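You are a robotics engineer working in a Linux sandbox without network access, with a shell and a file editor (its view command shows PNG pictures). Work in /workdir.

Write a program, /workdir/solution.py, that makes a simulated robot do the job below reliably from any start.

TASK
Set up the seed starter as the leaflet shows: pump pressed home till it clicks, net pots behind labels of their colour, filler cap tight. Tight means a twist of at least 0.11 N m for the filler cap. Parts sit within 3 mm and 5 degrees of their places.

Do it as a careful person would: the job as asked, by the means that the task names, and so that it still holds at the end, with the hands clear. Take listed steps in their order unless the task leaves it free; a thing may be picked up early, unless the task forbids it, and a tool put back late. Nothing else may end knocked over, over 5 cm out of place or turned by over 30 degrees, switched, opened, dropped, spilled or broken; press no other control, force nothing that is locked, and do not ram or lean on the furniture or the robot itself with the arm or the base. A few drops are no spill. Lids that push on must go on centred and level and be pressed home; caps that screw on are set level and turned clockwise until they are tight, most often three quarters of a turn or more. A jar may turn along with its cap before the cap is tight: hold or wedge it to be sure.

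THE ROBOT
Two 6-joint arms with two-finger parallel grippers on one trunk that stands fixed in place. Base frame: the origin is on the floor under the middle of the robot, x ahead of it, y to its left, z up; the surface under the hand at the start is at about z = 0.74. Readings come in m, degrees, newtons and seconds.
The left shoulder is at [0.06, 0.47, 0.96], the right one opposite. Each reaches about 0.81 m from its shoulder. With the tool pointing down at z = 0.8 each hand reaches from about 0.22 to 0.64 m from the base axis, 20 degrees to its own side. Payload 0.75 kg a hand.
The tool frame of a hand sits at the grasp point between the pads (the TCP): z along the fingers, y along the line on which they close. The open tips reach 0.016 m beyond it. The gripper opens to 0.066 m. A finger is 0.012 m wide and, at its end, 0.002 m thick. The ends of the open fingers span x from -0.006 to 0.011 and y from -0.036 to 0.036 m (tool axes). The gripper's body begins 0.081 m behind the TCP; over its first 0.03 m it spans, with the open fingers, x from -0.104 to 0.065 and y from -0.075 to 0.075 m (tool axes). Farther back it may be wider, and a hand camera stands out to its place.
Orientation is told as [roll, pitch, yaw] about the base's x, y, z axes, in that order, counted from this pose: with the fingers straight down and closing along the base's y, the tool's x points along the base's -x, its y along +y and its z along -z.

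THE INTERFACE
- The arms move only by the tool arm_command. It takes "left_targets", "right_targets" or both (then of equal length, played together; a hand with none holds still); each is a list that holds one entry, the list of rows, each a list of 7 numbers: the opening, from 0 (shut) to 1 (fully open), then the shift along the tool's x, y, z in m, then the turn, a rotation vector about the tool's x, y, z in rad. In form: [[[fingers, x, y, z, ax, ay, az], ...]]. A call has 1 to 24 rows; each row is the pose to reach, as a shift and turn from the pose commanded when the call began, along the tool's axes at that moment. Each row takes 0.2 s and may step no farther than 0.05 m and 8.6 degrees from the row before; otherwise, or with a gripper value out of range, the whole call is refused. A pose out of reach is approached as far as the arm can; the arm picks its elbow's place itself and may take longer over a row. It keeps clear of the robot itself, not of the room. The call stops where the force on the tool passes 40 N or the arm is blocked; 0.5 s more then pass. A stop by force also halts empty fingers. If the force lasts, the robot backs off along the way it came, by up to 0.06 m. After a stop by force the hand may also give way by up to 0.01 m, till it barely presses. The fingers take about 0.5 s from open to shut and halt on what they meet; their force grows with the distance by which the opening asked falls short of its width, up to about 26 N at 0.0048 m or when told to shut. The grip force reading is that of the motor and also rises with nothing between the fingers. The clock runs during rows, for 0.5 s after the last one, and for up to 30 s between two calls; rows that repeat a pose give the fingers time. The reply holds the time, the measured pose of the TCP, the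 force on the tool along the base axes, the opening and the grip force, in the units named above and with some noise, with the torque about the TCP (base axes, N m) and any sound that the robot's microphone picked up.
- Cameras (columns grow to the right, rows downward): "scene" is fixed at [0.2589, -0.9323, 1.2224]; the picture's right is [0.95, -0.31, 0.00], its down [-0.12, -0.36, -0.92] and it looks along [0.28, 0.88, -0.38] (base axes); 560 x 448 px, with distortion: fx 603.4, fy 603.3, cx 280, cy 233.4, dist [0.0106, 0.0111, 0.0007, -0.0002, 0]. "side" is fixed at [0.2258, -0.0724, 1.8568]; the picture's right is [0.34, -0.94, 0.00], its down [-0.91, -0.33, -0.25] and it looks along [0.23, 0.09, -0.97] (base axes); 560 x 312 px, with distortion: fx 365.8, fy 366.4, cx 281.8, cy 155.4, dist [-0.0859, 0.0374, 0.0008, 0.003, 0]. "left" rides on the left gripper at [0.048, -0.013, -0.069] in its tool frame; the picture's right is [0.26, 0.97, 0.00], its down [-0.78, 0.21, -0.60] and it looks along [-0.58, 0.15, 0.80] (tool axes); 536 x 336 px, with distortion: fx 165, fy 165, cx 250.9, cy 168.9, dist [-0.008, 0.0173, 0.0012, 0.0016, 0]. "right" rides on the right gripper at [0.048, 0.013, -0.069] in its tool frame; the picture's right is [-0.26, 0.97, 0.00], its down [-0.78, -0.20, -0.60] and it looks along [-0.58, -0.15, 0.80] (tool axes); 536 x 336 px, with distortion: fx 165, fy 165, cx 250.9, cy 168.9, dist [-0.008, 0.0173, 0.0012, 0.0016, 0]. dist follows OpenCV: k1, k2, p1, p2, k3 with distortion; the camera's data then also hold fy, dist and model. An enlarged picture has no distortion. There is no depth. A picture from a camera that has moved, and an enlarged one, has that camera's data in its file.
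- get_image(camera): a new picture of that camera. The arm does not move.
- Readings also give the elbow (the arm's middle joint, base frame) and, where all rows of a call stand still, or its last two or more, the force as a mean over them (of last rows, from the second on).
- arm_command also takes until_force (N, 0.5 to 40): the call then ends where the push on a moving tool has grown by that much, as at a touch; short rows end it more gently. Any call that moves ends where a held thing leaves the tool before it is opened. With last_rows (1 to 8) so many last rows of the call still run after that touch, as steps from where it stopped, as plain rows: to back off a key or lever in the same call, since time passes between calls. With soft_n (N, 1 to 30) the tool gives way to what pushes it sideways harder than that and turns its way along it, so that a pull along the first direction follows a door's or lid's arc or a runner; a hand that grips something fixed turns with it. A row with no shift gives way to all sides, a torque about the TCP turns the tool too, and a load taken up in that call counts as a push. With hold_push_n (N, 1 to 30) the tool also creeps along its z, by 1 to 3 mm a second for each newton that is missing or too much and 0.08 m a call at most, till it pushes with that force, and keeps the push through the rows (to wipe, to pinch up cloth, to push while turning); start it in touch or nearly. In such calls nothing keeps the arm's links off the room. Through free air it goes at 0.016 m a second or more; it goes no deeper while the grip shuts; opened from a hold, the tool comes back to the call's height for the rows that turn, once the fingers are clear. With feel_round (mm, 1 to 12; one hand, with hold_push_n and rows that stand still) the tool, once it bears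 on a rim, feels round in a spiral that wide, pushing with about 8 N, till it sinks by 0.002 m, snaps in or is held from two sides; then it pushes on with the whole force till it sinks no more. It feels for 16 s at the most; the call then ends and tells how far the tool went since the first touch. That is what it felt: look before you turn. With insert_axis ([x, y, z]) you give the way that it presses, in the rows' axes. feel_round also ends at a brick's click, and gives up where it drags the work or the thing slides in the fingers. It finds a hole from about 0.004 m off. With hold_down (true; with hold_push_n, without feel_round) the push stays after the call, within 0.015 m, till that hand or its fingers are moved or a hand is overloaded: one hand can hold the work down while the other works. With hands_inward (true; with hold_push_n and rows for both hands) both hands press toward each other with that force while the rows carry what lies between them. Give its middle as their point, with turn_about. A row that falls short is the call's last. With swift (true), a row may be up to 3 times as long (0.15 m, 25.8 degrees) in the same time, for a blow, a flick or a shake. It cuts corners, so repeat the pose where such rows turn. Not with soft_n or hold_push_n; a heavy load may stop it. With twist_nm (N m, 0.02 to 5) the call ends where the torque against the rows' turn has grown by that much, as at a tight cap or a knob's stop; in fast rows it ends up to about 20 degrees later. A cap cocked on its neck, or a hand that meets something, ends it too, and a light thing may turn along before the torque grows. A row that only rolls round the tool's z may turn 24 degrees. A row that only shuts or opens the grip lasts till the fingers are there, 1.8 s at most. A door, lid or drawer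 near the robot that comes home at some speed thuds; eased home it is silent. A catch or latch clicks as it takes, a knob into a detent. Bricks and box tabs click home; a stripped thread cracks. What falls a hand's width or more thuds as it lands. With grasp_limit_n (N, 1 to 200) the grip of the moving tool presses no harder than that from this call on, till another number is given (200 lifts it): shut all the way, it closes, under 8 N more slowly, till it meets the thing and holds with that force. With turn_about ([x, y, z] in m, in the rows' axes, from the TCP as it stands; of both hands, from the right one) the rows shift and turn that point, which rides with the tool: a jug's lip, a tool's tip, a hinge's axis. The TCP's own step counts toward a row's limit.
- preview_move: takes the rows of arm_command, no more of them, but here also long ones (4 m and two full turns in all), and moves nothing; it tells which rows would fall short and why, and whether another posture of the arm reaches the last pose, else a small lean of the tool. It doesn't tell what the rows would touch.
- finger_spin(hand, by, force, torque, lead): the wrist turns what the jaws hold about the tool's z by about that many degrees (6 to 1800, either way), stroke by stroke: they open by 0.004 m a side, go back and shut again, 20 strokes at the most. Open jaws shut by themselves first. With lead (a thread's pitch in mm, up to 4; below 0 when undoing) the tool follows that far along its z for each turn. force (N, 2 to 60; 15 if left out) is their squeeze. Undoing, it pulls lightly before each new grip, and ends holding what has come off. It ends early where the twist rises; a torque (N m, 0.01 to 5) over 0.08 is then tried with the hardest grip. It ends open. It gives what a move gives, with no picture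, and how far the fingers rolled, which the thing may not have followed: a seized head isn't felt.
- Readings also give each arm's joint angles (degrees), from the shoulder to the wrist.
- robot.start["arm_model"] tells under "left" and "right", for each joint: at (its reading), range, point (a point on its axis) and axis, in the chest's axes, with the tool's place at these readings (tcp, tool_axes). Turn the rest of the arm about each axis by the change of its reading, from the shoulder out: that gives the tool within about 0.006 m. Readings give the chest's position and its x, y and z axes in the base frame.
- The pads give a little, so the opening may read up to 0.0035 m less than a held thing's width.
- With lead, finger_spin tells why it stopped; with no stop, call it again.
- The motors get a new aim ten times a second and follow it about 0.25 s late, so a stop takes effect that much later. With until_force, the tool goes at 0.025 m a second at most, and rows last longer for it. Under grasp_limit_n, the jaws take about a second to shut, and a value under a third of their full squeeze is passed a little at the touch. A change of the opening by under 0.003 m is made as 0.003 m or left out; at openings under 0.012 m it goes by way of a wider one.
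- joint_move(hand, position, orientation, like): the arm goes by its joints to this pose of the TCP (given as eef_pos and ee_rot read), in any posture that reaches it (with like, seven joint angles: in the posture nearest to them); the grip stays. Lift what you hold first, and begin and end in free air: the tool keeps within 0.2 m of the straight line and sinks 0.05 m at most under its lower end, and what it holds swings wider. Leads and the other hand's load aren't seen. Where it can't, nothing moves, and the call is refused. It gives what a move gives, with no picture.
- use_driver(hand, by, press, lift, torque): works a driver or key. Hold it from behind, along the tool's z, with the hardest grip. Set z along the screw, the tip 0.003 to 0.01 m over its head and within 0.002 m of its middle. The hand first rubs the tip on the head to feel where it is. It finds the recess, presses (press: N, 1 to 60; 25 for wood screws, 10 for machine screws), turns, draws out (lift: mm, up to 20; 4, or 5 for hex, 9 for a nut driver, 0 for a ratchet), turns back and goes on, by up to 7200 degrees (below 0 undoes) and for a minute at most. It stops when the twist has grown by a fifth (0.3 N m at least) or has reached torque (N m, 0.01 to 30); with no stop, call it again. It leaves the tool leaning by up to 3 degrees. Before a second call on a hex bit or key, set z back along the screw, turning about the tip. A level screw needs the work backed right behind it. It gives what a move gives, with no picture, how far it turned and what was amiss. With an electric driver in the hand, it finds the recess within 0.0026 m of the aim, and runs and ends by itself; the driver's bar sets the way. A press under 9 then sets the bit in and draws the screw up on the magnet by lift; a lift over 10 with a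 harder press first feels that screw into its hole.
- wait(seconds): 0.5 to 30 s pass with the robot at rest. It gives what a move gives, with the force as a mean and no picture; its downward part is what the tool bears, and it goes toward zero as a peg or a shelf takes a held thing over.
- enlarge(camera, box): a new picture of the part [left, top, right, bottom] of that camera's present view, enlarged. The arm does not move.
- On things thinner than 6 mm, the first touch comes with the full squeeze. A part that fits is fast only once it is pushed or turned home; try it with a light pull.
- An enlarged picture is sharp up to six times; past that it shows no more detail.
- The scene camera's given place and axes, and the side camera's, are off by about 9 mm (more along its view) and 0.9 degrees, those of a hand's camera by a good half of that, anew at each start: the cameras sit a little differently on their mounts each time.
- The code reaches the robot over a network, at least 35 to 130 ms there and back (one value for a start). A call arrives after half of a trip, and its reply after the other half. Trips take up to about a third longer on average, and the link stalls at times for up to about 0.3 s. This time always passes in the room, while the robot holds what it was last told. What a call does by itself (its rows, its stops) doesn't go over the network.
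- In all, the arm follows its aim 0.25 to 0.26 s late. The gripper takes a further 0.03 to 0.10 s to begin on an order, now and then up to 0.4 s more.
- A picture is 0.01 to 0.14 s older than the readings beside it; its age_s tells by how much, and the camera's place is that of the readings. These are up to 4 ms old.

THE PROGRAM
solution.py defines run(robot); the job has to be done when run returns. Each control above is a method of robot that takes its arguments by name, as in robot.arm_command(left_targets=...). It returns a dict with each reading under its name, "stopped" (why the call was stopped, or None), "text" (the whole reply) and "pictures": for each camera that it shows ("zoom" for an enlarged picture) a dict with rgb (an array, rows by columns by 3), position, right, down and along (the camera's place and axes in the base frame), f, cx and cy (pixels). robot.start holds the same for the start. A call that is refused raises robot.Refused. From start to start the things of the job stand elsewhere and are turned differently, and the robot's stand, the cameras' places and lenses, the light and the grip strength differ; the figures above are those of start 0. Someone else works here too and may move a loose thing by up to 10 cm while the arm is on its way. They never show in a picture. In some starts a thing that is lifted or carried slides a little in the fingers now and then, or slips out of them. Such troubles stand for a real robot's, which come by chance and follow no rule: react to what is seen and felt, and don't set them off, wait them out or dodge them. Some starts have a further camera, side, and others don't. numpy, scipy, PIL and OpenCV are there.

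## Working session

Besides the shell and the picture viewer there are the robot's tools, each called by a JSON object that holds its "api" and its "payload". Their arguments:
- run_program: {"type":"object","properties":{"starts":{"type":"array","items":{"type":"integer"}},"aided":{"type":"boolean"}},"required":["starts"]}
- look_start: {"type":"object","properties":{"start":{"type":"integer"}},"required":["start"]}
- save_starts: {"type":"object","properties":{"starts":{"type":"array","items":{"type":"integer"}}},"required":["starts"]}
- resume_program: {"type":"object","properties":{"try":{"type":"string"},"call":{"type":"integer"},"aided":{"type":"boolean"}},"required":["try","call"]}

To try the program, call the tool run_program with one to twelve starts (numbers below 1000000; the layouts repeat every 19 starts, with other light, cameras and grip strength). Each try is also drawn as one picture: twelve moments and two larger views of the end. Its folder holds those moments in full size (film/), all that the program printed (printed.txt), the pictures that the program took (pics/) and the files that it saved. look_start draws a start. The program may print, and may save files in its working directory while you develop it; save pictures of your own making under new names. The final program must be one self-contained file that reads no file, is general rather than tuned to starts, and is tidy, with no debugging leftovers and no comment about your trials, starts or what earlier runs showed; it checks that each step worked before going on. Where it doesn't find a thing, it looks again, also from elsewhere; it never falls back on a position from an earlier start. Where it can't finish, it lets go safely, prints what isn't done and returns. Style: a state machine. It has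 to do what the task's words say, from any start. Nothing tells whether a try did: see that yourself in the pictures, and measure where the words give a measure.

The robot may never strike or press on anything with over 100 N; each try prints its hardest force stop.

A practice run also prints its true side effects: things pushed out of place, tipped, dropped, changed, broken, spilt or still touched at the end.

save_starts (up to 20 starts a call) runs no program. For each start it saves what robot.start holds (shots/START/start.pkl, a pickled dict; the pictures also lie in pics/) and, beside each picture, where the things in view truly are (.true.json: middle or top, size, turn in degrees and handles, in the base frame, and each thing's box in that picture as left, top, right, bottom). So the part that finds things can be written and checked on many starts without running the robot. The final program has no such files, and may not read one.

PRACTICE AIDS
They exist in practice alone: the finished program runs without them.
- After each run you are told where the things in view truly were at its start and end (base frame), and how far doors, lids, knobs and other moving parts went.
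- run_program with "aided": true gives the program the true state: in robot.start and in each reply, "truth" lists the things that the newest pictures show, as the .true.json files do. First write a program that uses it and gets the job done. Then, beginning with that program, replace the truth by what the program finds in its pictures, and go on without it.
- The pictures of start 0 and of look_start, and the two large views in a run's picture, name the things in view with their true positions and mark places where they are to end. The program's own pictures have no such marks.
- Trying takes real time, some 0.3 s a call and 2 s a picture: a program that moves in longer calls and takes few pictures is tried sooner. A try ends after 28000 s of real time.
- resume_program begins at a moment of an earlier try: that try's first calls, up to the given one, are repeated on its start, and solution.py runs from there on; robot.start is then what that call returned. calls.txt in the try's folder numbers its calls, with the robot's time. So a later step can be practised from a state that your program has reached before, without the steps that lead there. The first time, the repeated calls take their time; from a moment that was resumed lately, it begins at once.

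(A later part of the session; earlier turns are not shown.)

```bash
cd /workdir && cat src/m5_world.py src/m6_views.py
```

```text
# ----------------------------------------------------------------------------- the world

FAR = 50 * MM
CELL = 2.5 * MM
CELLS = grid(np.arange(252) * CELL + 0.19, np.arange(-248, 248) * CELL, [0.0]).reshape(252, -1, 3)


@dataclass(eq=False)
class Obstacle:
    solids: list
    pose: np.ndarray

    def distance(self, points):
        """The signed distance of points from the obstacle, but no more than FAR."""
        local = apply(inverse(self.pose), points)
        solids = np.array(self.solids)
        low, high = (solids[:, :3] - solids[:, 3:6]).min(0) - FAR, (solids[:, :3] + solids[:, 3:6]).max(0) + FAR
        near = ((local > low) & (local < high)).all(-1)
        distance = np.full(near.shape, FAR)
        if near.any():
            distance[near] = np.minimum(np.min([block_distance(solid, local[near]) for solid in solids], 0), FAR)
        return distance


class Thing(Obstacle):
    """A part of the kit, where it is believed to be."""

    def __init__(self, kind, pose):
        super().__init__(kind.solids, pose)
        self.kind = kind

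    @property
    def centre(self):
        return apply(self.pose, self.kind.mesh.centre)

    @property
    def points(self):
        return apply(self.pose, self.kind.points)


ROBOT_BASE = Obstacle([block(200, 700, 0, 700, 775), block(120, 700, 0, 700, 1300)], np.eye(4))
UNSURVEYED = Obstacle([block(400, 800, 0, 700, 895, 600), block(100, 800, 0, 700, 1100, 800)], np.eye(4))
HAND_SOLIDS = [block(30, 58, 20, -90, 0), block(80, 75, 40, -150, -85, -28), rod(40, -250, -150)]
FOREARM_RADIUS = 45 * MM


class World:
    """What stands on the table, and how much room it leaves to the arms."""

    def __init__(self, arms):
        self.arms = arms
        self.things = []
        self.fixtures = [ROBOT_BASE, UNSURVEYED]
        self.mat = None
        self.table = np.ones(CELLS.shape[:2], bool)

    def over_mat(self, points):
        """How far within the mat's edge points lie, seen from above."""
        local = apply(inverse(self.mat.pose), points)
        return (self.mat.solids[0][3:5] - np.abs(local[..., :2])).min(-1)

    def ground(self, points):
        """The height of the mat or table under points."""
        return np.where(self.over_mat(points) > 0, MAT_TOP, TABLE_TOP) if self.mat else MAT_TOP + 0 * points[..., Z]

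    def rests_level(self, kind, pose):
        """Whether a part lies wholly on the mat or wholly beside it."""
        over = self.over_mat(apply(pose, kind.points))
        return over.min() > 0 or over.max() < 0

    def settled(self, kind, pose):
        """The pose in which a part comes to rest there; across the mat's edge it may tip."""
        weight = apply(pose, kind.points.mean(0))
        angles = np.arange(-18, 19, 1.5) * DEG if self.mat and not self.rests_level(kind, pose) else [0.0]
        turns = grid([0], [0], [0], angles, angles, [0])
        poses = shift(weight) @ rigid(turns) @ shift(-weight) @ pose
        points = apply(poses, kind.mesh.vertices if len(turns) == 1 else kind.points)
        rises = (self.ground(points) - points[..., Z]).max(1)
        best = np.argmin(rises + 0.002 * length(turns))
        return shift(rises[best] * UP) @ poses[best]

    def distance(self, points, ignore=()):
        distance = np.minimum(points[..., Z] - TABLE_TOP, FAR)
        for obstacle in self.fixtures + self.things:
            if obstacle not in ignore:
                distance = np.minimum(distance, obstacle.distance(points))
        return distance

    def room(self, arm, joints, opening=None, ignore=(), cargo=True):
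        """The least distance between the arm, with what it holds, and anything else, for each set of joints."""
        hand = arm.hand(joints)
        own = [finger_points(arm.width if opening is None else opening), BODY_POINTS]
        if arm.held and cargo:
            own.append(apply(arm.hold, arm.held.kind.points))
        forearm = apply(arm.forearm(joints), np.outer([0.2, 0.25, 0.3], UP))
        points = np.concatenate([forearm, apply(hand, np.vstack(own))], -2)
        swell = np.zeros(points.shape[-2])
        swell[:3], swell[3 + len(own[0]):][:len(BODY_POINTS)] = FOREARM_RADIUS, BODY_SWELL
        distance = self.distance(points, (*ignore, arm.held))
        for other in self.arms:
            if other is not arm:
                for limb in Obstacle(HAND_SOLIDS, other.hand()), Obstacle([rod(45, 0, 300)], other.forearm()):
                    distance = np.minimum(distance, limb.distance(points))
        return np.where(distance < FAR, distance - swell, FAR).min(-1)

    def route(self, arm, goal, margin=22 * MM):
        """Joint angles that lead to the goal, with the shoulder raised as far as the way needs; or None."""
        best, best_room = None, -np.inf
        for lift in np.array([0, 4, 8, 13, 19, 26, 35]) * DEG:
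            ends = [arm.joints, goal]
            raised = [end - np.eye(6)[1] * np.clip(end[1] - JOINTS_LOW[1], 0, lift) for end in ends]
            path = joint_path(arm, [ends[0], *raised, ends[1]])
            room = self.room(arm, path)
            along = np.r_[0, np.cumsum(length(np.diff(arm.hand(path)[:, :3, 3], axis=0)))]
            needed = np.minimum(margin, np.minimum(room[0] + 0.15 * along, room[-1] + 0.15 * (along[-1] - along)))
            spare = (room - needed).min()
            if spare > -3 * MM:
                return path[1:]
            if spare > best_room and room.min() > min(6 * MM, room[0] - MM, room[-1] - MM):
                best, best_room = path[1:], spare
        return best

    def travel(self, arm, goal):
        """Takes the arm through free air to the given joint angles."""
        arm.regain_aim()
        path = self.route(arm, goal)
        if path is None:
            raise Trouble(f"no free way for the {arm.side} arm")
        arm.bias = np.zeros(6)
        if arm.follow(path, rest=1):
            raise Trouble(f"the {arm.side} arm was stopped on its way: {arm.reply['stopped']}")


def joint_path(arm, corners):
    """Joint angles along straight lines between corners, a row apart."""
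    path = [corners[0]]
    for start, end in zip(corners, corners[1:]):
        hands = arm.hand(np.linspace(start, end, 9))
        steps = motion_of(inverse(hands[:-1]) @ hands[1:])
        stride = 28 * MM if arm.held else 36 * MM
        rows = int(np.ceil(8 * max(length(steps[:, :3]).max() / stride, length(steps[:, 3:]).max() / (7.5 * DEG))
                           - 1e-6))
        path += list(np.linspace(start, end, rows + 1)[1:])
    return np.array(path + [corners[-1]] * (len(path) == 1))
# ------------------------------------------------------------------------------ pictures

GAZE = np.arctan(0.56)
# Each colour's log(red / green) and log(blue / green) under white light, and how far they scatter.
COLOURS = {"mat": (-0.19, -0.21, 0.04), "wood": (0.17, -0.31, 0.04), "pale": (0.0, -0.01, 0.085),
           "brown": (0.17, -0.13, 0.04), "blue": (-0.48, 0.56, 0.17), "green": (-0.69, -0.76, 0.2),
           "purple": (0.44, 0.79, 0.2), "orange": (0.55, -0.95, 0.22)}


class View:
    """An enlarged picture from a hand camera, with the arm's state when it was taken."""

    def __init__(self, arm, picture):
        self.arm, self.joints, self.width = arm, arm.joints, arm.width
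        self.rgb, self.focal = picture["rgb"], picture["f"]
        self.centre = np.array([picture["cx"], picture["cy"]]) - 0.5
        self.cargo = [(arm.held.kind.mesh, arm.hold)] if arm.held else []
        self.fields = {}

    @property
    def pose(self):
        return self.arm.camera(self.joints)

    def pixels(self, seen):
        """Where points of the camera's frame fall in the picture."""
        return seen[..., :2] / np.maximum(seen[..., 2:], 5 * MM) * self.focal + self.centre

    def homography(self, height):
        """The map from the cells over the table, at a height, to the picture."""
        camera = inverse(self.pose)
        plane = np.c_[camera[:3, Y] * CELL, camera[:3, X] * CELL, apply(camera, CELLS[0, 0] + height * UP)]
        return np.array([[self.focal, 0, self.centre[0]], [0, self.focal, self.centre[1]], [0, 0, 1]]) @ plane

    def paint(self, mask, mesh, seen, value):
        """Fills in the silhouette of a mesh whose pose in the camera's frame is given."""
        quads = apply(seen, mesh.quads[mesh.facing(inverse(seen)[:3, 3])])
        for quad in np.clip(self.pixels(quads[quads[..., Z].max(1) > 5 * MM]), -9000, 9000):
            cv2.fillConvexPoly(mask, np.round(quad).astype(np.int32), value)
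        return mask

    def blurred(self, blur):
        return cv2.GaussianBlur(self.rgb.astype(np.float32), (0, 0), blur)

    @cached_property
    def image(self):
        return self.blurred(0.8)

    @cached_property
    def clear(self):
        """1 where the picture is not covered by the fingers or by what they hold, else 0."""
        mask = np.zeros(self.rgb.shape[:2], np.uint8)
        mask[3:-3, 3:-3] = 1
        for mesh, pose in [(finger_mesh(self.width, 1.3), np.eye(4)), *self.cargo]:
            self.paint(mask, mesh, inverse(self.arm.mount()) @ pose, 0)
        return cv2.erode(mask, np.ones((3, 3))).astype(np.float32)

    def chroma(self):
        level = np.log(self.blurred(1.3) + 4)
        return level[..., ::2] - level[..., 1:2]

    @cached_property
    def colours(self):
        """The index of each pixel's colour."""
        red, blue = np.moveaxis(self.chroma() - np.float32(self.arm.colour_cast), -1, 0)
        return np.argmin([((red - r) ** 2 + (blue - b) ** 2) / (2 * scatter ** 2) + np.float32(2 * np.log(scatter))
                          for r, b, scatter in COLOURS.values()], 0).astype(np.uint8)

    def shows(self, names):
        return np.float32([name in names for name in COLOURS])[self.colours]

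    def orientation(self, blur):
        """The way of the edges at each pixel, as a vector of twice their angle that is shorter for faint ones."""
        blur = 0.8 * 1.5 ** max(0, round(np.log(blur / 0.8) / np.log(1.5)))
        if blur not in self.fields:
            image = self.blurred(blur)
            across, down = (cv2.Sobel(image, cv2.CV_32F, *way) / 8 for way in ((1, 0), (0, 1)))
            xx, yy, xy = (np.einsum("ijk,ijk->ij", a, b) for a, b in ((across, across), (down, down), (across, down)))
            self.fields = {blur: np.dstack([xx - yy, 2 * xy]) / (xx + yy + 14 / blur ** 2)[..., None]}
        return self.fields[blur]


def sample(image, pixels):
    """The image's values at an array of pixels with two leading axes."""
    return cv2.remap(image, pixels.astype(np.float32), None, cv2.INTER_LINEAR)


def colour_cast(views):
    """The shift of chroma that best brings the two commonest colours, mat and wood, to their own."""
    chroma = np.vstack([view.chroma()[::4, ::4][view.clear[::4, ::4] > 0] for view in views])
    counts = cv2.GaussianBlur(np.histogram2d(*chroma.T, 200, [(-1, 1)] * 2)[0], (0, 0), 2)
    casts = grid(*[np.arange(-40, 41)] * 2)
    mat, wood = (counts[tuple((casts + np.round(np.multiply(COLOURS[name][:2], 100)).astype(int) + 100).T)]
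                 for name in ("mat", "wood"))
    return (casts[np.argmax(mat * wood)] + 0.5) / 100


def snap(arm, point, field):
    """A picture around a point, high enough to show a field of that size there."""
    if arm.restless:
        arm.pause()
    lens = arm.robot.start["pictures"][arm.side]
    size = np.array(lens["rgb"].shape[1::-1])
    seen = apply(inverse(arm.camera()), point)
    depth = max(seen[Z], 0.02)
    half = size / 2 * np.clip(field * lens["f"] / depth / size[1], 1 / 6, 0.75)
    middle = np.clip(seen[:2] / depth * lens["f"] + [lens["cx"], lens["cy"]], half, size - half)
    box = np.round(np.r_[middle - half, middle + half]).astype(int).tolist()
    return View(arm, arm.robot.enlarge(camera=arm.side, box=box)["pictures"]["zoom"])


def viewpoints(arm, point, distances):
    """Joint angles from which the camera has a point clear of the fingers, and the ways from it to the camera."""
    distance, bearing, slant, roll = grid(distances, full_turn(16), np.array([8, 20, 32, 44, 56]) * DEG,
                                          full_turn(16)).T
    frames = shift(point) @ about(Z, bearing) @ about(Y, slant) @ about(Z, roll) @ shift(np.outer(distance, UP))
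    joints = arm.solve(frames @ about(X, np.pi - GAZE) @ inverse(arm.mount()))
    usable = strain(joints) < 3
    return joints[usable], frames[usable, :3, Z]


def visit(world, arm, joints, cost, margin=25 * MM):
    """Moves to the cheapest of the given postures that has room and a way to it; tells whether there was one."""
    order = np.argsort(cost)
    for first in range(0, min(len(order), 240), 24):
        batch = joints[order[first:first + 24]]
        for goal in batch[world.room(arm, batch) > margin][:3]:
            if world.route(arm, goal) is not None:
                world.travel(arm, goal)
                return True
    return False


def journey(arm, joints):
    """A cost for the length of the way to each posture."""
    return length((joints - arm.joints) * [1.5, 1.5, 1, 0.6, 0.6, 0.4])
```

```bash
cd /workdir && cat src/m7_fitting.py src/m8_finding.py
```

```text
# ------------------------------------------------------------ fitting shapes to pictures

@dataclass(eq=False)
class Sighting:
    """A shape's pose in the camera's frame and how sharply the edges fix it.

    `match` tells how well the outline runs along edges, `share` how much of it is in sight,
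    and `merit` how much of the picture it explains.
    """
    view: View
    seen: np.ndarray
    information: np.ndarray
    match: float = 0.0
    share: float = 0.0
    merit: float = -np.inf

    @property
    def pose(self):
        return self.view.pose @ self.seen


def spread(pose, pivot, level, height, lean, yaw):
    """The covariance, in its own frame, of a pose that is uncertain by so much about a pivot in the world."""
    into = transport(shift(-pivot) @ pose)
    return into @ np.diag(np.square([level, level, height, lean, lean, yaw])) @ into.T


class Tracer:
    """Lays the outline of a mesh over the edges of a picture; poses are in the camera's frame."""

    def __init__(self, view, mesh, occluders=(), masked=True):
        self.view, self.mesh = view, mesh
        self.occluders = [(thing.kind.mesh, inverse(thing.pose) @ view.pose) for thing in occluders]
        self.clear = view.clear if masked else np.pad(np.ones(np.subtract(view.rgb.shape[:2], 6), np.float32), 3)

    def scale(self, seen):
        """Pixels per metre at the mesh."""
        return self.view.focal / max(apply(seen, self.mesh.centre)[Z], 0.04)

    def outline(self, seen, count):
        """About that many points of the mesh's outline, their directions in the picture, and which are in sight."""
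        spacing = max(2.0, 7 * self.mesh.radius * self.scale(seen) / count) / self.view.focal
        points, normals = self.mesh.outline(inverse(seen)[:3, 3], spacing)
        in_sight = np.ones(len(points), bool)
        for mesh, camera in self.occluders:
            in_sight &= ~mesh.hides(camera[:3, 3], apply(camera @ seen, points))
        return points, unit((normals @ seen[:3, :3].T)[:, :2]), in_sight

    def scan(self, seen, offsets, blur, count=70):
        """For each offset, how well the outline runs along edges and what share of it is in sight."""
        points, across, in_sight = self.outline(seen, count)
        if in_sight.sum() < 4:
            return np.zeros((2, len(offsets)))
        pixels = self.view.pixels(apply(seen, points[in_sight]).astype(np.float32) + np.float32(offsets)[:, None])
        x, y = across[in_sight].T
        field, clear = sample(self.view.orientation(blur), pixels), sample(self.clear, pixels)
        along = (field[..., 0] * (x * x - y * y) + field[..., 1] * 2 * x * y) * clear
        return along.sum(1) / (clear.sum(1) + 2), clear.sum(1) / len(points)

    def search(self, seen, radius, depths=(0.0,)):
        """The pose shifted across the line of sight, by up to a radius, and along it to where it matches best."""
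        step = max(radius / 9, 1.5 / self.scale(seen))
        sideways = np.arange(-9, 10) * step
        x, y, depth = grid(*[sideways[np.abs(sideways) <= radius]] * 2, depths).T
        offsets = np.c_[x, y, 0 * x] + np.outer(depth, unit(apply(seen, self.mesh.centre)))
        match, share = self.scan(seen, offsets, 0.8 * step * self.scale(seen), 120)
        return shift(offsets[np.argmax(match * np.sqrt(share) - 0.06 * (x * x + y * y) / radius ** 2)]) @ seen

    def edges(self, seen, reach):
        """For points of the outline, the likeliest edge within so many pixels, and how distinct it is."""
        points, across, in_sight = self.outline(seen, 220)
        pixels = self.view.pixels(apply(seen, points))
        if len(points):
            in_sight &= sample(self.clear, pixels[None])[0] > 0.9
        points, across, pixels = points[in_sight], across[in_sight], pixels[in_sight]
        if len(points) < 8:
            return None
        steps = np.arange(-reach - 1.5, reach + 1.6, 0.5)
        profile = sample(self.view.image, pixels[:, None] + across[:, None] * steps[:, None])
        slope, steps = length(profile[:, 2:] - profile[:, :-2]), steps[2:-2]
        before, here, after = slope[:, :-2], slope[:, 1:-1], slope[:, 2:]
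        merit = ((here >= before) & (here > after)) * here ** 0.7 * np.exp(-0.7 * (steps / reach) ** 2)
        pick = np.arange(len(points)), merit.argmax(1)
        bend = np.minimum((before - 2 * here + after)[pick], -1e-6)
        offset = steps[pick[1]] + np.clip(0.25 * (before - after)[pick] / bend, -0.5, 0.5)
        return points, across, pixels + across * offset[:, None], np.clip(here[pick] / 8 - 0.25, 0, 1) * merit.any(1)

    def fit(self, seen, expected, covariance, reaches=(7, 5, 3, 2, 2)):
        """Refines a pose by the edges near its outline, weighed against where the mesh is expected."""
        stiffness, information = np.linalg.inv(covariance), np.zeros((6, 6))
        for reach in reaches:
            found = self.edges(seen, reach)
            if found is None:
                return Sighting(self.view, seen, 0 * information)
            points, across, targets, weights = found
            noise = max(reach / 2.5, 0.7)
            for _ in range(3):
                ahead = apply(seen, points)
                miss = ((self.view.pixels(ahead) - targets) * across).sum(1)
                rate = np.c_[across, -(across * ahead[:, :2]).sum(1) / ahead[:, Z]] * self.view.focal / ahead[:, 2:]
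                slopes = np.c_[rate @ seen[:3, :3], np.cross(points, rate @ seen[:3, :3])]
                trust = weights / (1 + (miss / noise) ** 2) ** 2 * min(1, 90 / len(points)) / noise
                information = slopes.T @ (slopes * trust[:, None])
                pull = slopes.T @ (trust * miss) + stiffness @ motion_of(inverse(expected) @ seen)
                seen = seen @ rigid(-np.linalg.solve(information + stiffness, pull))
        (match,), (share,) = self.scan(seen, np.zeros((1, 3)), 0.8, 220)
        return Sighting(self.view, seen, information, match, share, (match - 0.5) * len(points))


class Calibration:
    """Finds the errors of both arms, and the tank's pose, from sightings of the tank and of the fingers."""

    ERROR_SPREAD = np.r_[np.array([0.7, 0.7, 0.7, 2.5, 2.5, 2.5]) * DEG, np.array([4, 4, 9]) * MM, [0.5 * DEG] * 3,
                         np.array([7, 7, 4]) * MM]
    CAMERA_NOISE = np.diag(np.repeat([0.35 * MM, 0.1 * DEG], 3) ** 2)

    def __init__(self, arms):
        self.arms, self.stations, self.sightings = arms, [], []

    def new_station(self, pose, lean=0.1 * DEG, height=0.3 * MM):
        """The tank has come to stand somewhere else."""
        self.stations.append([pose, np.array([0.05, 0.05, height, lean, lean, 0.5]), np.zeros(6)])

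    @property
    def tank(self):
        return self.stations[-1][0] @ rigid(self.stations[-1][2])

    def add(self, sighting, of_tank=True):
        noise = transport(sighting.seen) @ self.CAMERA_NOISE @ transport(sighting.seen).T * (1 if of_tank else 0.3)
        covariance = np.linalg.inv(sighting.information + np.diag(np.repeat([100.0, 1.0], 3))) + noise
        self.sightings.append((sighting.view.arm, sighting.view.joints, len(self.stations) - 1 if of_tank else None,
                               inverse(sighting.seen), np.linalg.cholesky(np.linalg.inv(covariance))))
        self.solve()

    def misses(self, unknowns):
        """How far each sighting lies from what the unknowns predict, in units of its noise."""
        rows = []
        for arm, joints, station, unseen, weights in self.sightings:
            errors = unknowns[:, 15 * self.arms.index(arm):][:, :15]
            seen = inverse(arm.mount(errors))
            if station is not None:
                tank = self.stations[station][0] @ rigid(unknowns[:, 30 + 6 * station:][:, :6])
                seen = seen @ inverse(arm.hand(joints, errors)) @ tank
            rows.append(motion_of(unseen @ seen) @ weights)
        return np.stack(rows, 1)

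    def solve(self):
        unknowns = np.concatenate([arm.errors for arm in self.arms] + [station[2] for station in self.stations])
        scale = np.concatenate([self.ERROR_SPREAD] * 2 + [station[1] for station in self.stations])
        for tolerance in (1e6, 60.0, 25.0, 25.0):
            misses = self.misses(np.vstack([unknowns, unknowns + np.diag(scale) * 1e-4]))
            trust = (1 + (misses[0] ** 2).sum(1, keepdims=True) / tolerance) ** -0.5
            slopes = ((misses[1:] - misses[0]) * trust * 1e4).reshape(len(scale), -1)
            pull = slopes @ (misses[0] * trust).ravel() + unknowns / scale
            unknowns = unknowns - scale * np.linalg.solve(slopes @ slopes.T + np.eye(len(scale)), pull)
        self.residuals = length(misses[0])
        for index, arm in enumerate(self.arms):
            arm.errors = unknowns[15 * index:][:15]
        for station, motion in zip(self.stations, unknowns[30:].reshape(-1, 6)):
            station[2] = motion


def sight_fingers(view):
    """Where the camera sees its own fingers."""
    tracer = Tracer(view, finger_mesh(view.width), masked=False)
    expected = inverse(view.arm.mount())
    covariance = transport(expected) @ np.diag(Calibration.ERROR_SPREAD[6:12] ** 2) @ transport(expected).T
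    starts = [tracer.search(shift(UP * depth) @ expected, 7 * MM) for depth in np.arange(-20, 21, 4) * MM]
    return max((tracer.fit(start, expected, covariance) for start in starts), key=lambda sighting: sighting.match)
# ------------------------------------------------------------------------- finding parts

class Chart:
    """What a set of views shows on level slices over the table, apart from things that are known."""

    def __init__(self, world, views):
        self.world, self.views = world, views
        self.unexplained = [view.clear * cv2.warpPerspective(np.float32(world.table), view.homography(TABLE_TOP),
                                                             view.clear.shape[::-1]) for view in views]
        self.explain(world.things)

    def explain(self, things):
        for view, unexplained in zip(self.views, self.unexplained):
            camera = inverse(view.pose)
            for thing in things:
                view.paint(unexplained, thing.kind.mesh, camera @ thing.pose, 0)

    def share(self, colours, *heights):
        """For each cell of the slices at some heights, the share of the views that see one of the colours there."""
        votes = np.zeros(CELLS.shape[:2] + (2,), np.float32)
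        for view, unexplained in zip(self.views, self.unexplained):
            ballot = np.dstack([view.shows(colours) * unexplained, unexplained])
            for height in heights:
                votes += cv2.warpPerspective(ballot, np.linalg.inv(view.homography(height)), CELLS.shape[1::-1])
        return votes[..., 0] / (votes[..., 1] + 0.15 * len(heights) ** 2)

    def patches(self, colours, height, area):
        """The cells of each patch of the colours that is larger than an area."""
        mask = cv2.morphologyEx(np.uint8(self.share(colours, height) > 0.6), cv2.MORPH_OPEN, np.ones((5, 5)))
        labels = cv2.connectedComponents(mask)[1]
        return [CELLS[labels == label] for label in np.flatnonzero(np.bincount(labels.ravel()) * CELL ** 2 > area) if label]

    def guesses(self, kind, count):
        """For the places where the colours best suit a kind, the poses in which it might rest there."""
        poses, scores = [], []
        for rest in kind.rests:
            height = apply(rest, kind.mesh.centre)[Z]
            slices = TABLE_TOP + 5 * MM + height * np.array([1.0] if height < 40 * MM else [0.6, 1.1, 1.6])
            likeness = self.share(kind.colours, *slices)
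            if len(kind.colours) > 1:
                likeness *= cv2.dilate(self.share(kind.colours[:1], *slices), np.ones((17, 17)))
            span = np.arange(-int(kind.mesh.radius / CELL) - 6, int(kind.mesh.radius / CELL) + 7) * CELL
            for pose in about(Z, kind.yaws(rest)) @ rest:
                distance = Obstacle(kind.solids, pose).distance(grid(span, span, [height])).reshape(len(span), -1)
                inside, around = distance < 0, (distance > 5 * MM) & (distance < 12 * MM)
                poses.append(pose)
                scores.append(cv2.filter2D(likeness, -1, inside / inside.sum() - 0.6 * around / around.sum(),
                                           borderType=cv2.BORDER_CONSTANT))
        best = np.max(scores, 0) * self.world.table
        for _ in range(count):
            row, column = np.unravel_index(best.argmax(), best.shape)
            if best[row, column] < 0.22:
                return
            near = np.s_[max(row - 5, 0):row + 6, max(column - 5, 0):column + 6]
            places = [CELLS[near].reshape(-1, 3)[score[near].argmax()] for score in scores]
            floor = (0.88 if kind.mesh.radius > 0.08 else 0.4) * best[row, column]
            yield [self.world.settled(kind, shift(place + MAT_TOP * UP) @ pose)
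                   for place, pose, score in zip(places, poses, scores) if score[near].max() > floor]
            best[length(CELLS - CELLS[row, column]) < max(22 * MM, 0.5 * kind.mesh.radius)] = 0

    def best_views(self, kind, pose):
        """The views that show a part in this pose, the one that shows it best first."""
        points = apply(pose, kind.points[::len(kind.points) // 40 + 1])
        worth = []
        for view, unexplained in zip(self.views, self.unexplained):
            seen = apply(inverse(view.pose), points)
            middle = unit(seen.mean(0))
            share = sample(unexplained, view.pixels(seen)[None]).mean()
            worth.append(share ** 3 * np.sqrt(view.focal / length(seen).mean() * max(middle[Z], 0)) * (share > 0.35))
        return [self.views[index] for index in np.argsort(worth)[::-1] if worth[index] > 0]

    def confirm(self, kind, poses, radius=9 * MM):
        """Tries poses near one place against the edges; gives the best one's sightings in up to three views."""
        views = self.best_views(kind, poses[0])[:3]
        if not views:
            return []
        tracers = [Tracer(view, kind.mesh, self.world.things) for view in views]
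        step = radius / 4.5
        offsets = grid(*[np.arange(-4, 5) * step] * 2, [0.0])
        camera, ranked = inverse(views[0].pose), []
        for pose in poses:
            match, share = tracers[0].scan(camera @ pose, offsets @ camera[:3, :3].T,
                                           0.8 * step * tracers[0].scale(camera @ pose))
            ranked.append((np.max(match * np.sqrt(share)), shift(offsets[np.argmax(match * np.sqrt(share))]) @ pose))
        ranked.sort(key=lambda entry: -entry[0])
        finalists = {}
        for _, pose in ranked:
            finalists.setdefault(round(pose[2, 2], 1), []).append(pose)
        return max((self.refine(kind, tracers, pose) for same_rest in finalists.values() for pose in same_rest[:2]),
                   key=lambda sightings: sum(max(sighting.merit, -20) for sighting in sightings))

    def refine(self, kind, tracers, pose):
        """Fits a resting part to one view after the other."""
        covariance, sightings = resting_spread(self.world, kind, pose), []
        for tracer in tracers:
            expected = inverse(tracer.view.pose) @ pose
            drift = spread(pose, apply(pose, kind.mesh.centre), MM, MM, 0.3 * DEG, 0.3 * DEG) * bool(sightings)
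            sightings.append(tracer.fit(expected, expected, covariance + drift, (5, 3, 2, 2)))
            pose = sightings[-1].pose if sightings[-1].match > 0.5 else pose
            covariance = np.linalg.inv(np.linalg.inv(covariance + drift) + sightings[-1].information * 0.5)
        return sightings

    def find(self, kind, count):
        """Up to that many parts of a kind that are not yet known, the surest first."""
        candidates = []
        for poses in self.guesses(kind, 2 * count + 3):
            sightings = self.confirm(kind, poses)
            if sightings and sightings[0].match > 0.5 and sightings[0].share > 0.5 and tint(sightings[0], kind) > 0.4:
                match = np.average([each.match for each in sightings], weights=[each.share ** 2 for each in sightings])
                candidates.append((match, [each.pose for each in sightings if each.match > 0.5][-1], sightings))
        found = []
        for match, pose, sightings in sorted(candidates, key=lambda candidate: -candidate[0]):
            thing = Thing(kind, pose)
            thing.match, thing.sightings = match, sightings
            if match > 0.45 and all(other.distance(thing.points).min() > -5 * MM
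                                    and length(other.centre - thing.centre) > 15 * MM
                                    for other in self.world.things + found):
                found.append(thing)
        return found[:count]


def tint(sighting, kind):
    """The share of a sighted part that has the colours of its kind."""
    view = sighting.view
    mask = view.paint(np.zeros_like(view.clear), kind.mesh, sighting.seen, 1) * view.clear
    return (view.shows(kind.colours) * mask).sum() / (mask.sum() + 1)


def resting_spread(world, kind, pose):
    """How uncertain the pose of a part is that rests about there; across the mat's edge it may lean."""
    centre = apply(pose, kind.mesh.centre)
    if world.mat is None:
        return spread(pose, centre, 15 * MM, 12 * MM, 3 * DEG, 8 * DEG)
    if world.rests_level(kind, pose):
        return spread(pose, centre, 6 * MM, 0.7 * MM, 0.8 * DEG, 10 * DEG)
    return spread(pose, centre, 6 * MM, 4 * MM, 5 * DEG, 10 * DEG)


def find_mat(chart):
    """The mat as an obstacle, or None if what is seen of it is too small."""
    patches = chart.patches(["mat"], MAT_TOP, 0.004)
    if not patches:
        return None
    (x, y), sides, angle = cv2.minAreaRect(np.float32(np.vstack(patches)[:, :2] / MM))
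    if min(sides) < 250 or max(sides) < 650:
        return None
    return Obstacle([block(sides[0] / 2, sides[1] / 2, 0, 700, MAT_TOP / MM)], planar(x * MM, y * MM, 0, angle * DEG))


def find_leaflet(chart, mat):
    """The leaflet behind the mat, as a leaning wall to keep clear of."""
    behind, middle = apply(mat.pose, block_points(mat.solids, 0.1))[:, X].max(), mat.pose[Y, 3]
    patches = [cells for cells in chart.patches(["pale"], TABLE_TOP, 0.0015)
               if cells[:, X].max() > CELLS[-3, 0, X] and abs(cells[:, Y].mean() - middle) < 0.35]
    cells = np.vstack(patches or [grid([behind + 20 * MM], [middle - 0.3, middle + 0.3], [0.0])])
    cells = cells[cells[:, X] > behind + 15 * MM]
    right, left = np.percentile(cells[:, Y], [2, 98])
    foot = shift([cells[:, X].min(), (left + right) / 2, TABLE_TOP])
    return Obstacle([block(100, max((left - right) / 2 / MM, 210) + 10, 0, 0, 330, 100)], foot @ about(Y, 12 * DEG))


def find_table(chart, leaflet):
    """The cells of the table on which a part may stand."""
    cells = np.vstack(chart.patches(["wood", "mat"], TABLE_TOP, 0.01))
    table = np.zeros(CELLS.shape[:2], np.uint8)
    cv2.fillConvexPoly(table, cv2.convexHull(np.int32(np.round((cells - CELLS[0, 0]) / CELL))[:, 1::-1].copy()), 1)
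    return (cv2.erode(table, np.ones((11, 11))) > 0) & (leaflet.distance(CELLS + TABLE_TOP * UP) > 2 * MM)


def sight_tank(view, pose, occluders, sure):
    """Fits the tank near a pose, trying wider and wider unless sure of it; None if it is not there."""
    tracer, camera = Tracer(view, TANK.mesh, occluders), inverse(view.pose)
    covariance = spread(pose, view.pose[:3, 3], 0.02, 0.02, 3 * DEG, 8 * DEG)
    for radius, turns in [(6 * MM, [0]), (25 * MM, [0, -6, 6])] + [(50 * MM, range(-24, 25, 6))] * (not sure):
        starts = [tracer.search(camera @ pose @ about(Z, turn * DEG), radius, np.linspace(-0.4, 0.4, 3) * radius)
                  for turn in turns]
        starts.sort(key=lambda start: -tracer.scan(start, np.zeros((1, 3)), 4.0, 150)[0][0])
        best = max((tracer.fit(tracer.search(start, radius / 3, np.linspace(-0.3, 0.3, 5) * radius), start, covariance,
                               (12, 8, 5, 3, 2, 2)) for start in starts[:3]), key=lambda sighting: sighting.merit)
        if best.match > 0.8 and best.share > 0.3:
            return best
    return None
```

```bash
cd /workdir && cat src/dev_collect.py src/dev_log.py tmp/fake.py tmp/tr.py dev/data.py dev/u3.py dev/u5.py dev/u7.py
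```

```text
def run(robot):
    cv2.setNumThreads(1)
    robot = Logged(robot)
    try:
        collect(robot)
    finally:
        robot.save()


def collect(robot):
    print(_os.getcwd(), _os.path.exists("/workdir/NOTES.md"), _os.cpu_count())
    arms = [Arm(robot, side) for side in ("left", "right")]
    world = World(arms)
    rest = np.array([0, -25, 105, 0, 85, 0]) * DEG
    for arm in arms:
        world.travel(arm, rest)
    for arm, sign in zip(arms, (1, -1)):
        robot.note = "survey"
        for x, y in [(.28, .36), (.41, .36), (.54, .36), (.67, .36), (.67, .1), (.54, .1), (.41, .1), (.28, .1)]:
            point = np.array([x, y * sign, TABLE_TOP])
            joints, ways = viewpoints(arm, point, [0.33, 0.38])
            right = arm.camera(joints)[:, :3, X]
            cost = strain(joints) + 4 * np.arccos(ways[:, Z]) + 4 * right[:, X] ** 2 + 0.5 * journey(arm, joints)
            if visit(world, arm, joints, cost):
                snap(arm, point, 0.3)
            else:
                print("no view", x, y)
        robot.note = "tank"
        tank = [t for t in robot.truth if "tank" in t["name"]] or [t for t in robot.start["truth"] if "tank" in t["name"]]
        point = np.array(tank[0]["centre"])
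        taken = []
        for _ in range(5):
            joints, ways = viewpoints(arm, point, [0.24, 0.3])
            novelty = np.min([length(joints - earlier) for earlier in taken], 0) if taken else 0
            if visit(world, arm, joints, strain(joints) + np.arccos(ways[:, Z]) - 2 * np.minimum(novelty, 1.5)):
                taken.append(arm.joints)
                snap(arm, point, 0.23)
                robot.note = "fingers"
                snap(arm, apply(arm.hand(), np.array([0, 0, -0.012])), 0.08)
                robot.note = "tank"
        world.travel(arm, rest)
    print("done", robot.count, arm.reply["time"], _time.process_time())
import pickle as _pickle, time as _time, os as _os


class Logged:
    """Development only: records every call."""

    def __init__(self, robot):
        self._robot, self.start, self.Refused = robot, robot.start, robot.Refused
        self.calls, self.truth, self.count = [], robot.start.get("truth"), 0
        self.note = ""

    def __getattr__(self, name):
        def call(**arguments):
            reply = getattr(self._robot, name)(**arguments)
            self.count += 1
            kept = dict(reply)
            kept["pictures"] = {key: {**picture, "rgb": cv2.imencode(".png", picture["rgb"])[1]}
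                                for key, picture in (reply.get("pictures") or {}).items()}
            self.truth = reply.get("truth") or self.truth
            self.calls.append((name, arguments, kept, self.note, _time.process_time()))
            return reply
        return call

    def save(self, **more):
        _pickle.dump(dict(start=self.start, calls=self.calls, **more), open("log.pkl", "wb"))
import pickle,sys,numpy as np
sys.path.insert(0,'/workdir/src');sys.path.insert(0,'/workdir/tmp')
from scipy.spatial.transform import Rotation
class Fake:
    """kinematic stand-in"""
    class Refused(Exception): pass
    def __init__(s,i,C):
        s.C=C;s.start=pickle.load(open(f'/workdir/shots/{i}/start.pkl','rb'));s.r={k:v for k,v in s.start.items() if k!='pictures'};s.t=0
        from tr import truth
        s.start['truth']=truth(i);s.cmd={};s.n=0
    def set(s,h,T):
        C=s.C;s.cmd[h]=T;sh=C.shift([.06,.47 if h=='left' else -.47,.96]);q=C.joints_for(C.inverse(sh)@T)
        q=q+C.GIVE*C.weight_torques(q);T=sh@C.link_frames(q)[-1]
        sg=np.array([-1,1,1,-1,1,-1]) if h=='left' else 1
        s.r=dict(s.r);s.r[h+'_joint angles']=np.insert(np.degrees(q)*sg,2,0).round(1).tolist();s.r[h+'_eef_pos']=T[:3,3].round(4).tolist()
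        s.r[h+'_ee_rot']=Rotation.from_matrix((T@C.TOOL_DOWN)[:3,:3]).as_euler('xyz',degrees=True).round(1).tolist();s.r['time']=s.t;s.r['stopped']=None;s.r['text']=''
    def joint_move(s,hand,position,orientation,like=None):
        T=s.C.shift(position);T[:3,:3]=Rotation.from_euler('xyz',orientation,degrees=True).as_matrix();s.t+=1;s.set(hand,T@s.C.TOOL_DOWN);return s.r
    def arm_command(s,**k):
        for h in('left','right'):
            if h+'_targets' in k:
                rows=np.array(k[h+'_targets'][0]);s.t+=.5+.2*len(rows);s.n+=1;s.set(h,s.cmd[h]@s.C.rigid(rows[-1,1:]));s.r[h+'_gripper_width']=rows[-1,0]*.066
        return s.r
    def wait(s,seconds): s.t+=seconds;return s.r
    def enlarge(s,camera,box):
        s.t+=.5;p=dict(s.start['pictures'][camera]);return dict(pictures=dict(zoom=p))
import json,glob,sys
def truth(i):
    out=[]
    for f in glob.glob(f'/workdir/shots/{i}/pics/*.true.json'):
        for t in json.load(open(f))['things']:
            if not any(o['name']==t['name'] and o['centre']==t['centre'] for o in out): out.append(t)
    return sorted(out,key=lambda t:t['name'])
if __name__=='__main__':
    names=sorted({t['name'] for t in truth(0)})
    for n in names:
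        print('==',n)
        for i in range(19):
            print(i,' | '.join('%d,%d,%d y%d%s'%(*[round(1000*c) for c in t['centre']],t['yaw'],(' t%d'%t['tilt'] if t['tilt'] else '')) for t in truth(i) if t['name']==n),end=' ;; ')
        print()
import pickle,sys,numpy as np,cv2,types
sys.path.insert(0,'/workdir/src');sys.path.insert(0,'/workdir/tmp');sys.path.insert(0,'/workdir/dev')
import core as C,mont
from tr import truth
np.set_printoptions(precision=2,suppress=True,linewidth=190)
STARTS=[19,22,24,26,27,28,29,31,32,33,35,36]
def load(run):
    L=pickle.load(open(f'/workdir/runs/{run}/log.pkl','rb'));robot=types.SimpleNamespace(start=L['start'])
    arms={s:C.Arm(robot,s) for s in('left','right')};views=[]
    for i,(name,args,rep,note,_) in enumerate(L['calls']):
        if 'left_eef_pos' in rep:
            for a in arms.values(): a.read(rep)
        if name=='enlarge':
            p=dict(rep['pictures']['zoom']);p['rgb']=cv2.imdecode(p['rgb'],1);v=C.View(arms[args['camera']],p);v.note=note;v.p=p;v.truth=rep.get('truth');v.call=i+1;views.append(v)
    if run.startswith('014'):
        for s,a in arms.items():
            N=C.rigid([.0478,-.01265,-.0694,-.5443,-.4186,1.2635] if s=='left' else [.0478,.01265,-.0694,-.4484,-.5823,1.7584]);vs=[v for v in views if v.arm is a]
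            off=np.median([C.camera_pose(v.p)[:3,3]-(a.shoulder@C.link_frames(v.joints)[-1]@N)[:3,3] for v in vs],0)
            for v in vs: v.joints=C.joints_for(C.inverse(a.shoulder)@C.shift(-off)@C.camera_pose(v.p)@C.inverse(N))
    return arms,views,L
def show(ims,cols,w): mont.mont([np.ascontiguousarray(i[:,:,::-1]) for i in ims],cols,w)

def draw(v,mesh,seen,im=None,col=(255,0,0),s=1,n=200):
    if im is None: im=cv2.resize(v.rgb,None,fx=s,fy=s,interpolation=cv2.INTER_CUBIC)
    P,_,_=C.Tracer(v,mesh,masked=False).outline(seen,n);A=C.apply(seen,P)
    for u in (v.pixels(A[A[:,2]>.01])+.5)*s-.5:
        if abs(u).max()<5000: cv2.circle(im,tuple(int(round(a*16)) for a in u),12,col,-1,cv2.LINE_AA,4)
    return im
def true_tank(st):
    t=[t for t in truth(st%19) if 'tank' in t['name']][0];return C.planar(*t['centre'][:2],.748,t['yaw']*C.DEG)
from data import *
from core import MM,DEG
ERR=pickle.load(open('/workdir/tmp/err014.pkl','rb'))
KIND={'seed starter tank':C.TANK,'grow deck':C.DECK,'green net pot':C.POTS['green'],'purple net pot':C.POTS['purple'],'orange net pot':C.POTS['orange'],'peat cone':C.CONE,'sprouting dome':C.DOME,'lamp post':C.POST,'lamp hood':C.HOOD,'water pump':C.PUMP,'filler cap':C.CAP}
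def scene(st):
    arms,views,L=load(f'014_start{st}');E,T=ERR[st]
    for s,a in arms.items(): a.errors=E[s]
    G=T@C.inverse(true_tank(st));things=[]
    for t in truth(st%19):
        if t['name'] not in KIND: continue
        k=KIND[t['name']];p=C.planar(*t['centre'],t['yaw']*DEG)@C.shift(-k.mesh.centre);th=C.Thing(k,G@p);th.t=t;things.append(th)
    return arms,views,things,G
if __name__=='__main__':
  D={}
  for st in STARTS:
    arms,views,things,G=scene(st);m=[t for t in truth(st%19) if 'mat' in t['name']][0]['centre']
    for v in views:
        if v.note!='survey': continue
        lab=np.zeros(v.rgb.shape[:2],np.uint8);P=C.inverse(v.pose)
        def rect(x0,x1,y0,y1,z,val): v.paint(lab,C.Mesh([C.closed([C.section((x1-x0)*500,(y1-y0)*500,0,zz,(x0+x1)*500,(y0+y1)*500,4) for zz in(z-1,z)])]),P@G,val)
        for y in np.arange(-.5,.5,.1): rect(.24,.69,y,y+.1,740,1)
        for y in np.arange(-.39,.38,.13): rect(m[0]-.155,m[0]+.155,m[1]+y-.004,m[1]+y+.134,748,2)
        for th in sorted(things,key=lambda t:-C.length(t.centre-v.pose[:3,3])):
            v.paint(lab,th.kind.mesh,P@th.pose,3+list(KIND.values()).index(th.kind) if th.t['tilt']<15 else 99)
        im=v.blurred(1.2);g=np.log(im+4)
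        for i,n in enumerate(['wood','mat']+list(KIND)):
            k=cv2.erode(((lab==i+1)&(v.clear>0)).astype(np.uint8),np.ones((15,15) if i<2 else (7,7)))>0
            x=np.c_[g[k][:,0]-g[k][:,1],g[k][:,2]-g[k][:,1],g[k].mean(1)]
            D.setdefault((st,v.arm.side),{}).setdefault(n,[]).append(x[::max(1,len(x)//500)])
  D={k:{n:np.vstack(x) for n,x in d.items()} for k,d in D.items()};pickle.dump(D,open('/workdir/tmp/col.pkl','wb'))
  for k,d in D.items(): print(k,*[(n[:4],np.median(d[n],0)[:2].round(2).tolist()) for n in('wood','mat','seed starter tank','grow deck') if len(d[n])])
  ims=[]
  cols=[(200,150,80),(0,110,60),(255,255,255),(130,130,130),(0,255,0),(200,0,255),(255,120,0),(255,0,0),(0,255,255),(255,255,0),(255,200,200),(0,0,160),(60,120,255)]
  for sel in (lambda k:k[1]=='left',lambda k:k[1]=='right'):
    im=np.zeros((800,800,3),np.uint8)
    for (n,c) in zip(['wood','mat']+list(KIND),cols):
        x=np.vstack([d[n][:,:2]-np.median(d['mat'],0)[:2]+[-.3,-.25] for k,d in D.items() if sel(k)]);x=x[np.random.permutation(len(x))[:6000]]
        u=np.clip((x*[1,-1]*300+400).astype(int),0,799);im[u[:,1],u[:,0]]=c
    im[400,::4]=im[::4,400]=90;im[100::150,395:405]=200;im[395:405,100::150]=200;ims.append(im)
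  show(ims,2,800)
from u3 import *
import time
cv2.setNumThreads(1)
ims=[]
for st in [int(a) for a in sys.argv[1:]] or STARTS:
    arms,views,things,G=scene(st);w=C.World(list(arms.values()));sv=[v for v in views if v.note=='survey']
    for a in arms.values(): a.colour_cast=C.colour_cast([v for v in sv if v.arm is a])
    t0=time.time();ch=C.Chart(w,sv);w.mat=C.find_mat(ch);tank=[t for t in things if t.kind is C.TANK];w.things+=tank;ch.explain(tank)
    lf=C.find_leaflet(ch,w.mat);w.table=C.find_table(ch,lf);ch=C.Chart(w,sv);line=[str(np.r_[lf.pose[:2,3],lf.solids[0][4]].round(3).tolist())]
    for k,n in [(C.HOOD,1),(C.DECK,1),*[(p,1) for p in C.POTS.values()],(C.CAP,1),(C.PUMP,1),(C.DOME,3),(C.CONE,3),(C.POST,1)]:
        f=ch.find(k,n);s=k.name.split()[-1][:4]+':'
        for i,th in enumerate(f):
            m,sg=th.match,th.sightings
            tt=min([t for t in things if t.kind is k],key=lambda t:C.length(t.centre-th.centre));e=C.length(tt.centre-th.centre)*1e3;tl=np.degrees(C.lean_of(th.pose))
            if i<n:
                s+=' %.2f/%.0f'%(m,e)+('' if abs(tl-tt.t['tilt'])<4 else '(tilt %d vs %d)'%(tl,tt.t['tilt']));w.things.append(th);ch.explain([th])
            else: s+=' [%.2f]'%m
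            if e>4 or m<.6 or abs(tl-tt.t['tilt'])>12 or k is C.POST:
                    g=sg[0];u=g.view.pixels(C.apply(g.seen,k.mesh.centre));im=draw(g.view,k.mesh,g.seen,s=2,n=100);u=np.clip(u*2,100,[972,572]).astype(int);im=im[u[1]-100:u[1]+100,u[0]-100:u[0]+100].copy();cv2.putText(im,f'{st} {k.name[-4:]} {m:.2f}',(3,14),0,.5,(255,255,0));ims.append(im)
        if len(f)<n: s+=' MISSING'
        line.append(s)
    print(st,'%.1fs'%(time.time()-t0),' '.join(line))
if ims: show(ims[:32],8,200)
from data import *
import time
from core import MM,DEG
cv2.setNumThreads(1)
for st in [int(a) for a in sys.argv[1:]] or STARTS:
    arms,views,L=load(f'014_start{st}');cal=C.Calibration(list(arms.values()));t=time.time();w=C.World(list(arms.values()));sv=[v for v in views if v.note=='survey']
    for a in arms.values():
        cal.add(C.sight_fingers([v for v in views if v.note=='fingers' and v.arm is a][0]),False);a.colour_cast=C.colour_cast([v for v in sv if v.arm is a])
    gs=list(C.Chart(w,sv).guesses(C.TANK,2));T=true_tank(st)
    s=' | '.join('%d poses, off %s yaw %s'%(len(g),((np.mean(g,0)-T)[:2,3]*1e3).round(),np.degrees(C.wrap(C.yaw_of(np.array(g))-C.yaw_of(T))).round()[[0,len(g)//4,-1]]) for g in gs)
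    out=[];g=gs[0][len(gs[0])//4]
    for a in arms.values():
      for v in [v for v in views if v.note=='tank' and v.arm is a]:
        r=[C.sight_tank(v,g@C.about(2,f),[],False) for f in(0,np.pi)];b=max([x for x in r if x],key=lambda x:x.merit,default=None)
        out.append('X' if b is None else '%.2f%s'%(b.match,'' if abs(C.wrap(C.yaw_of(b.pose)-C.yaw_of(T)))<.2 else 'FLIP')+('*' if all(r) else ''))
    print(st,s,out,round(time.time()-t))
```

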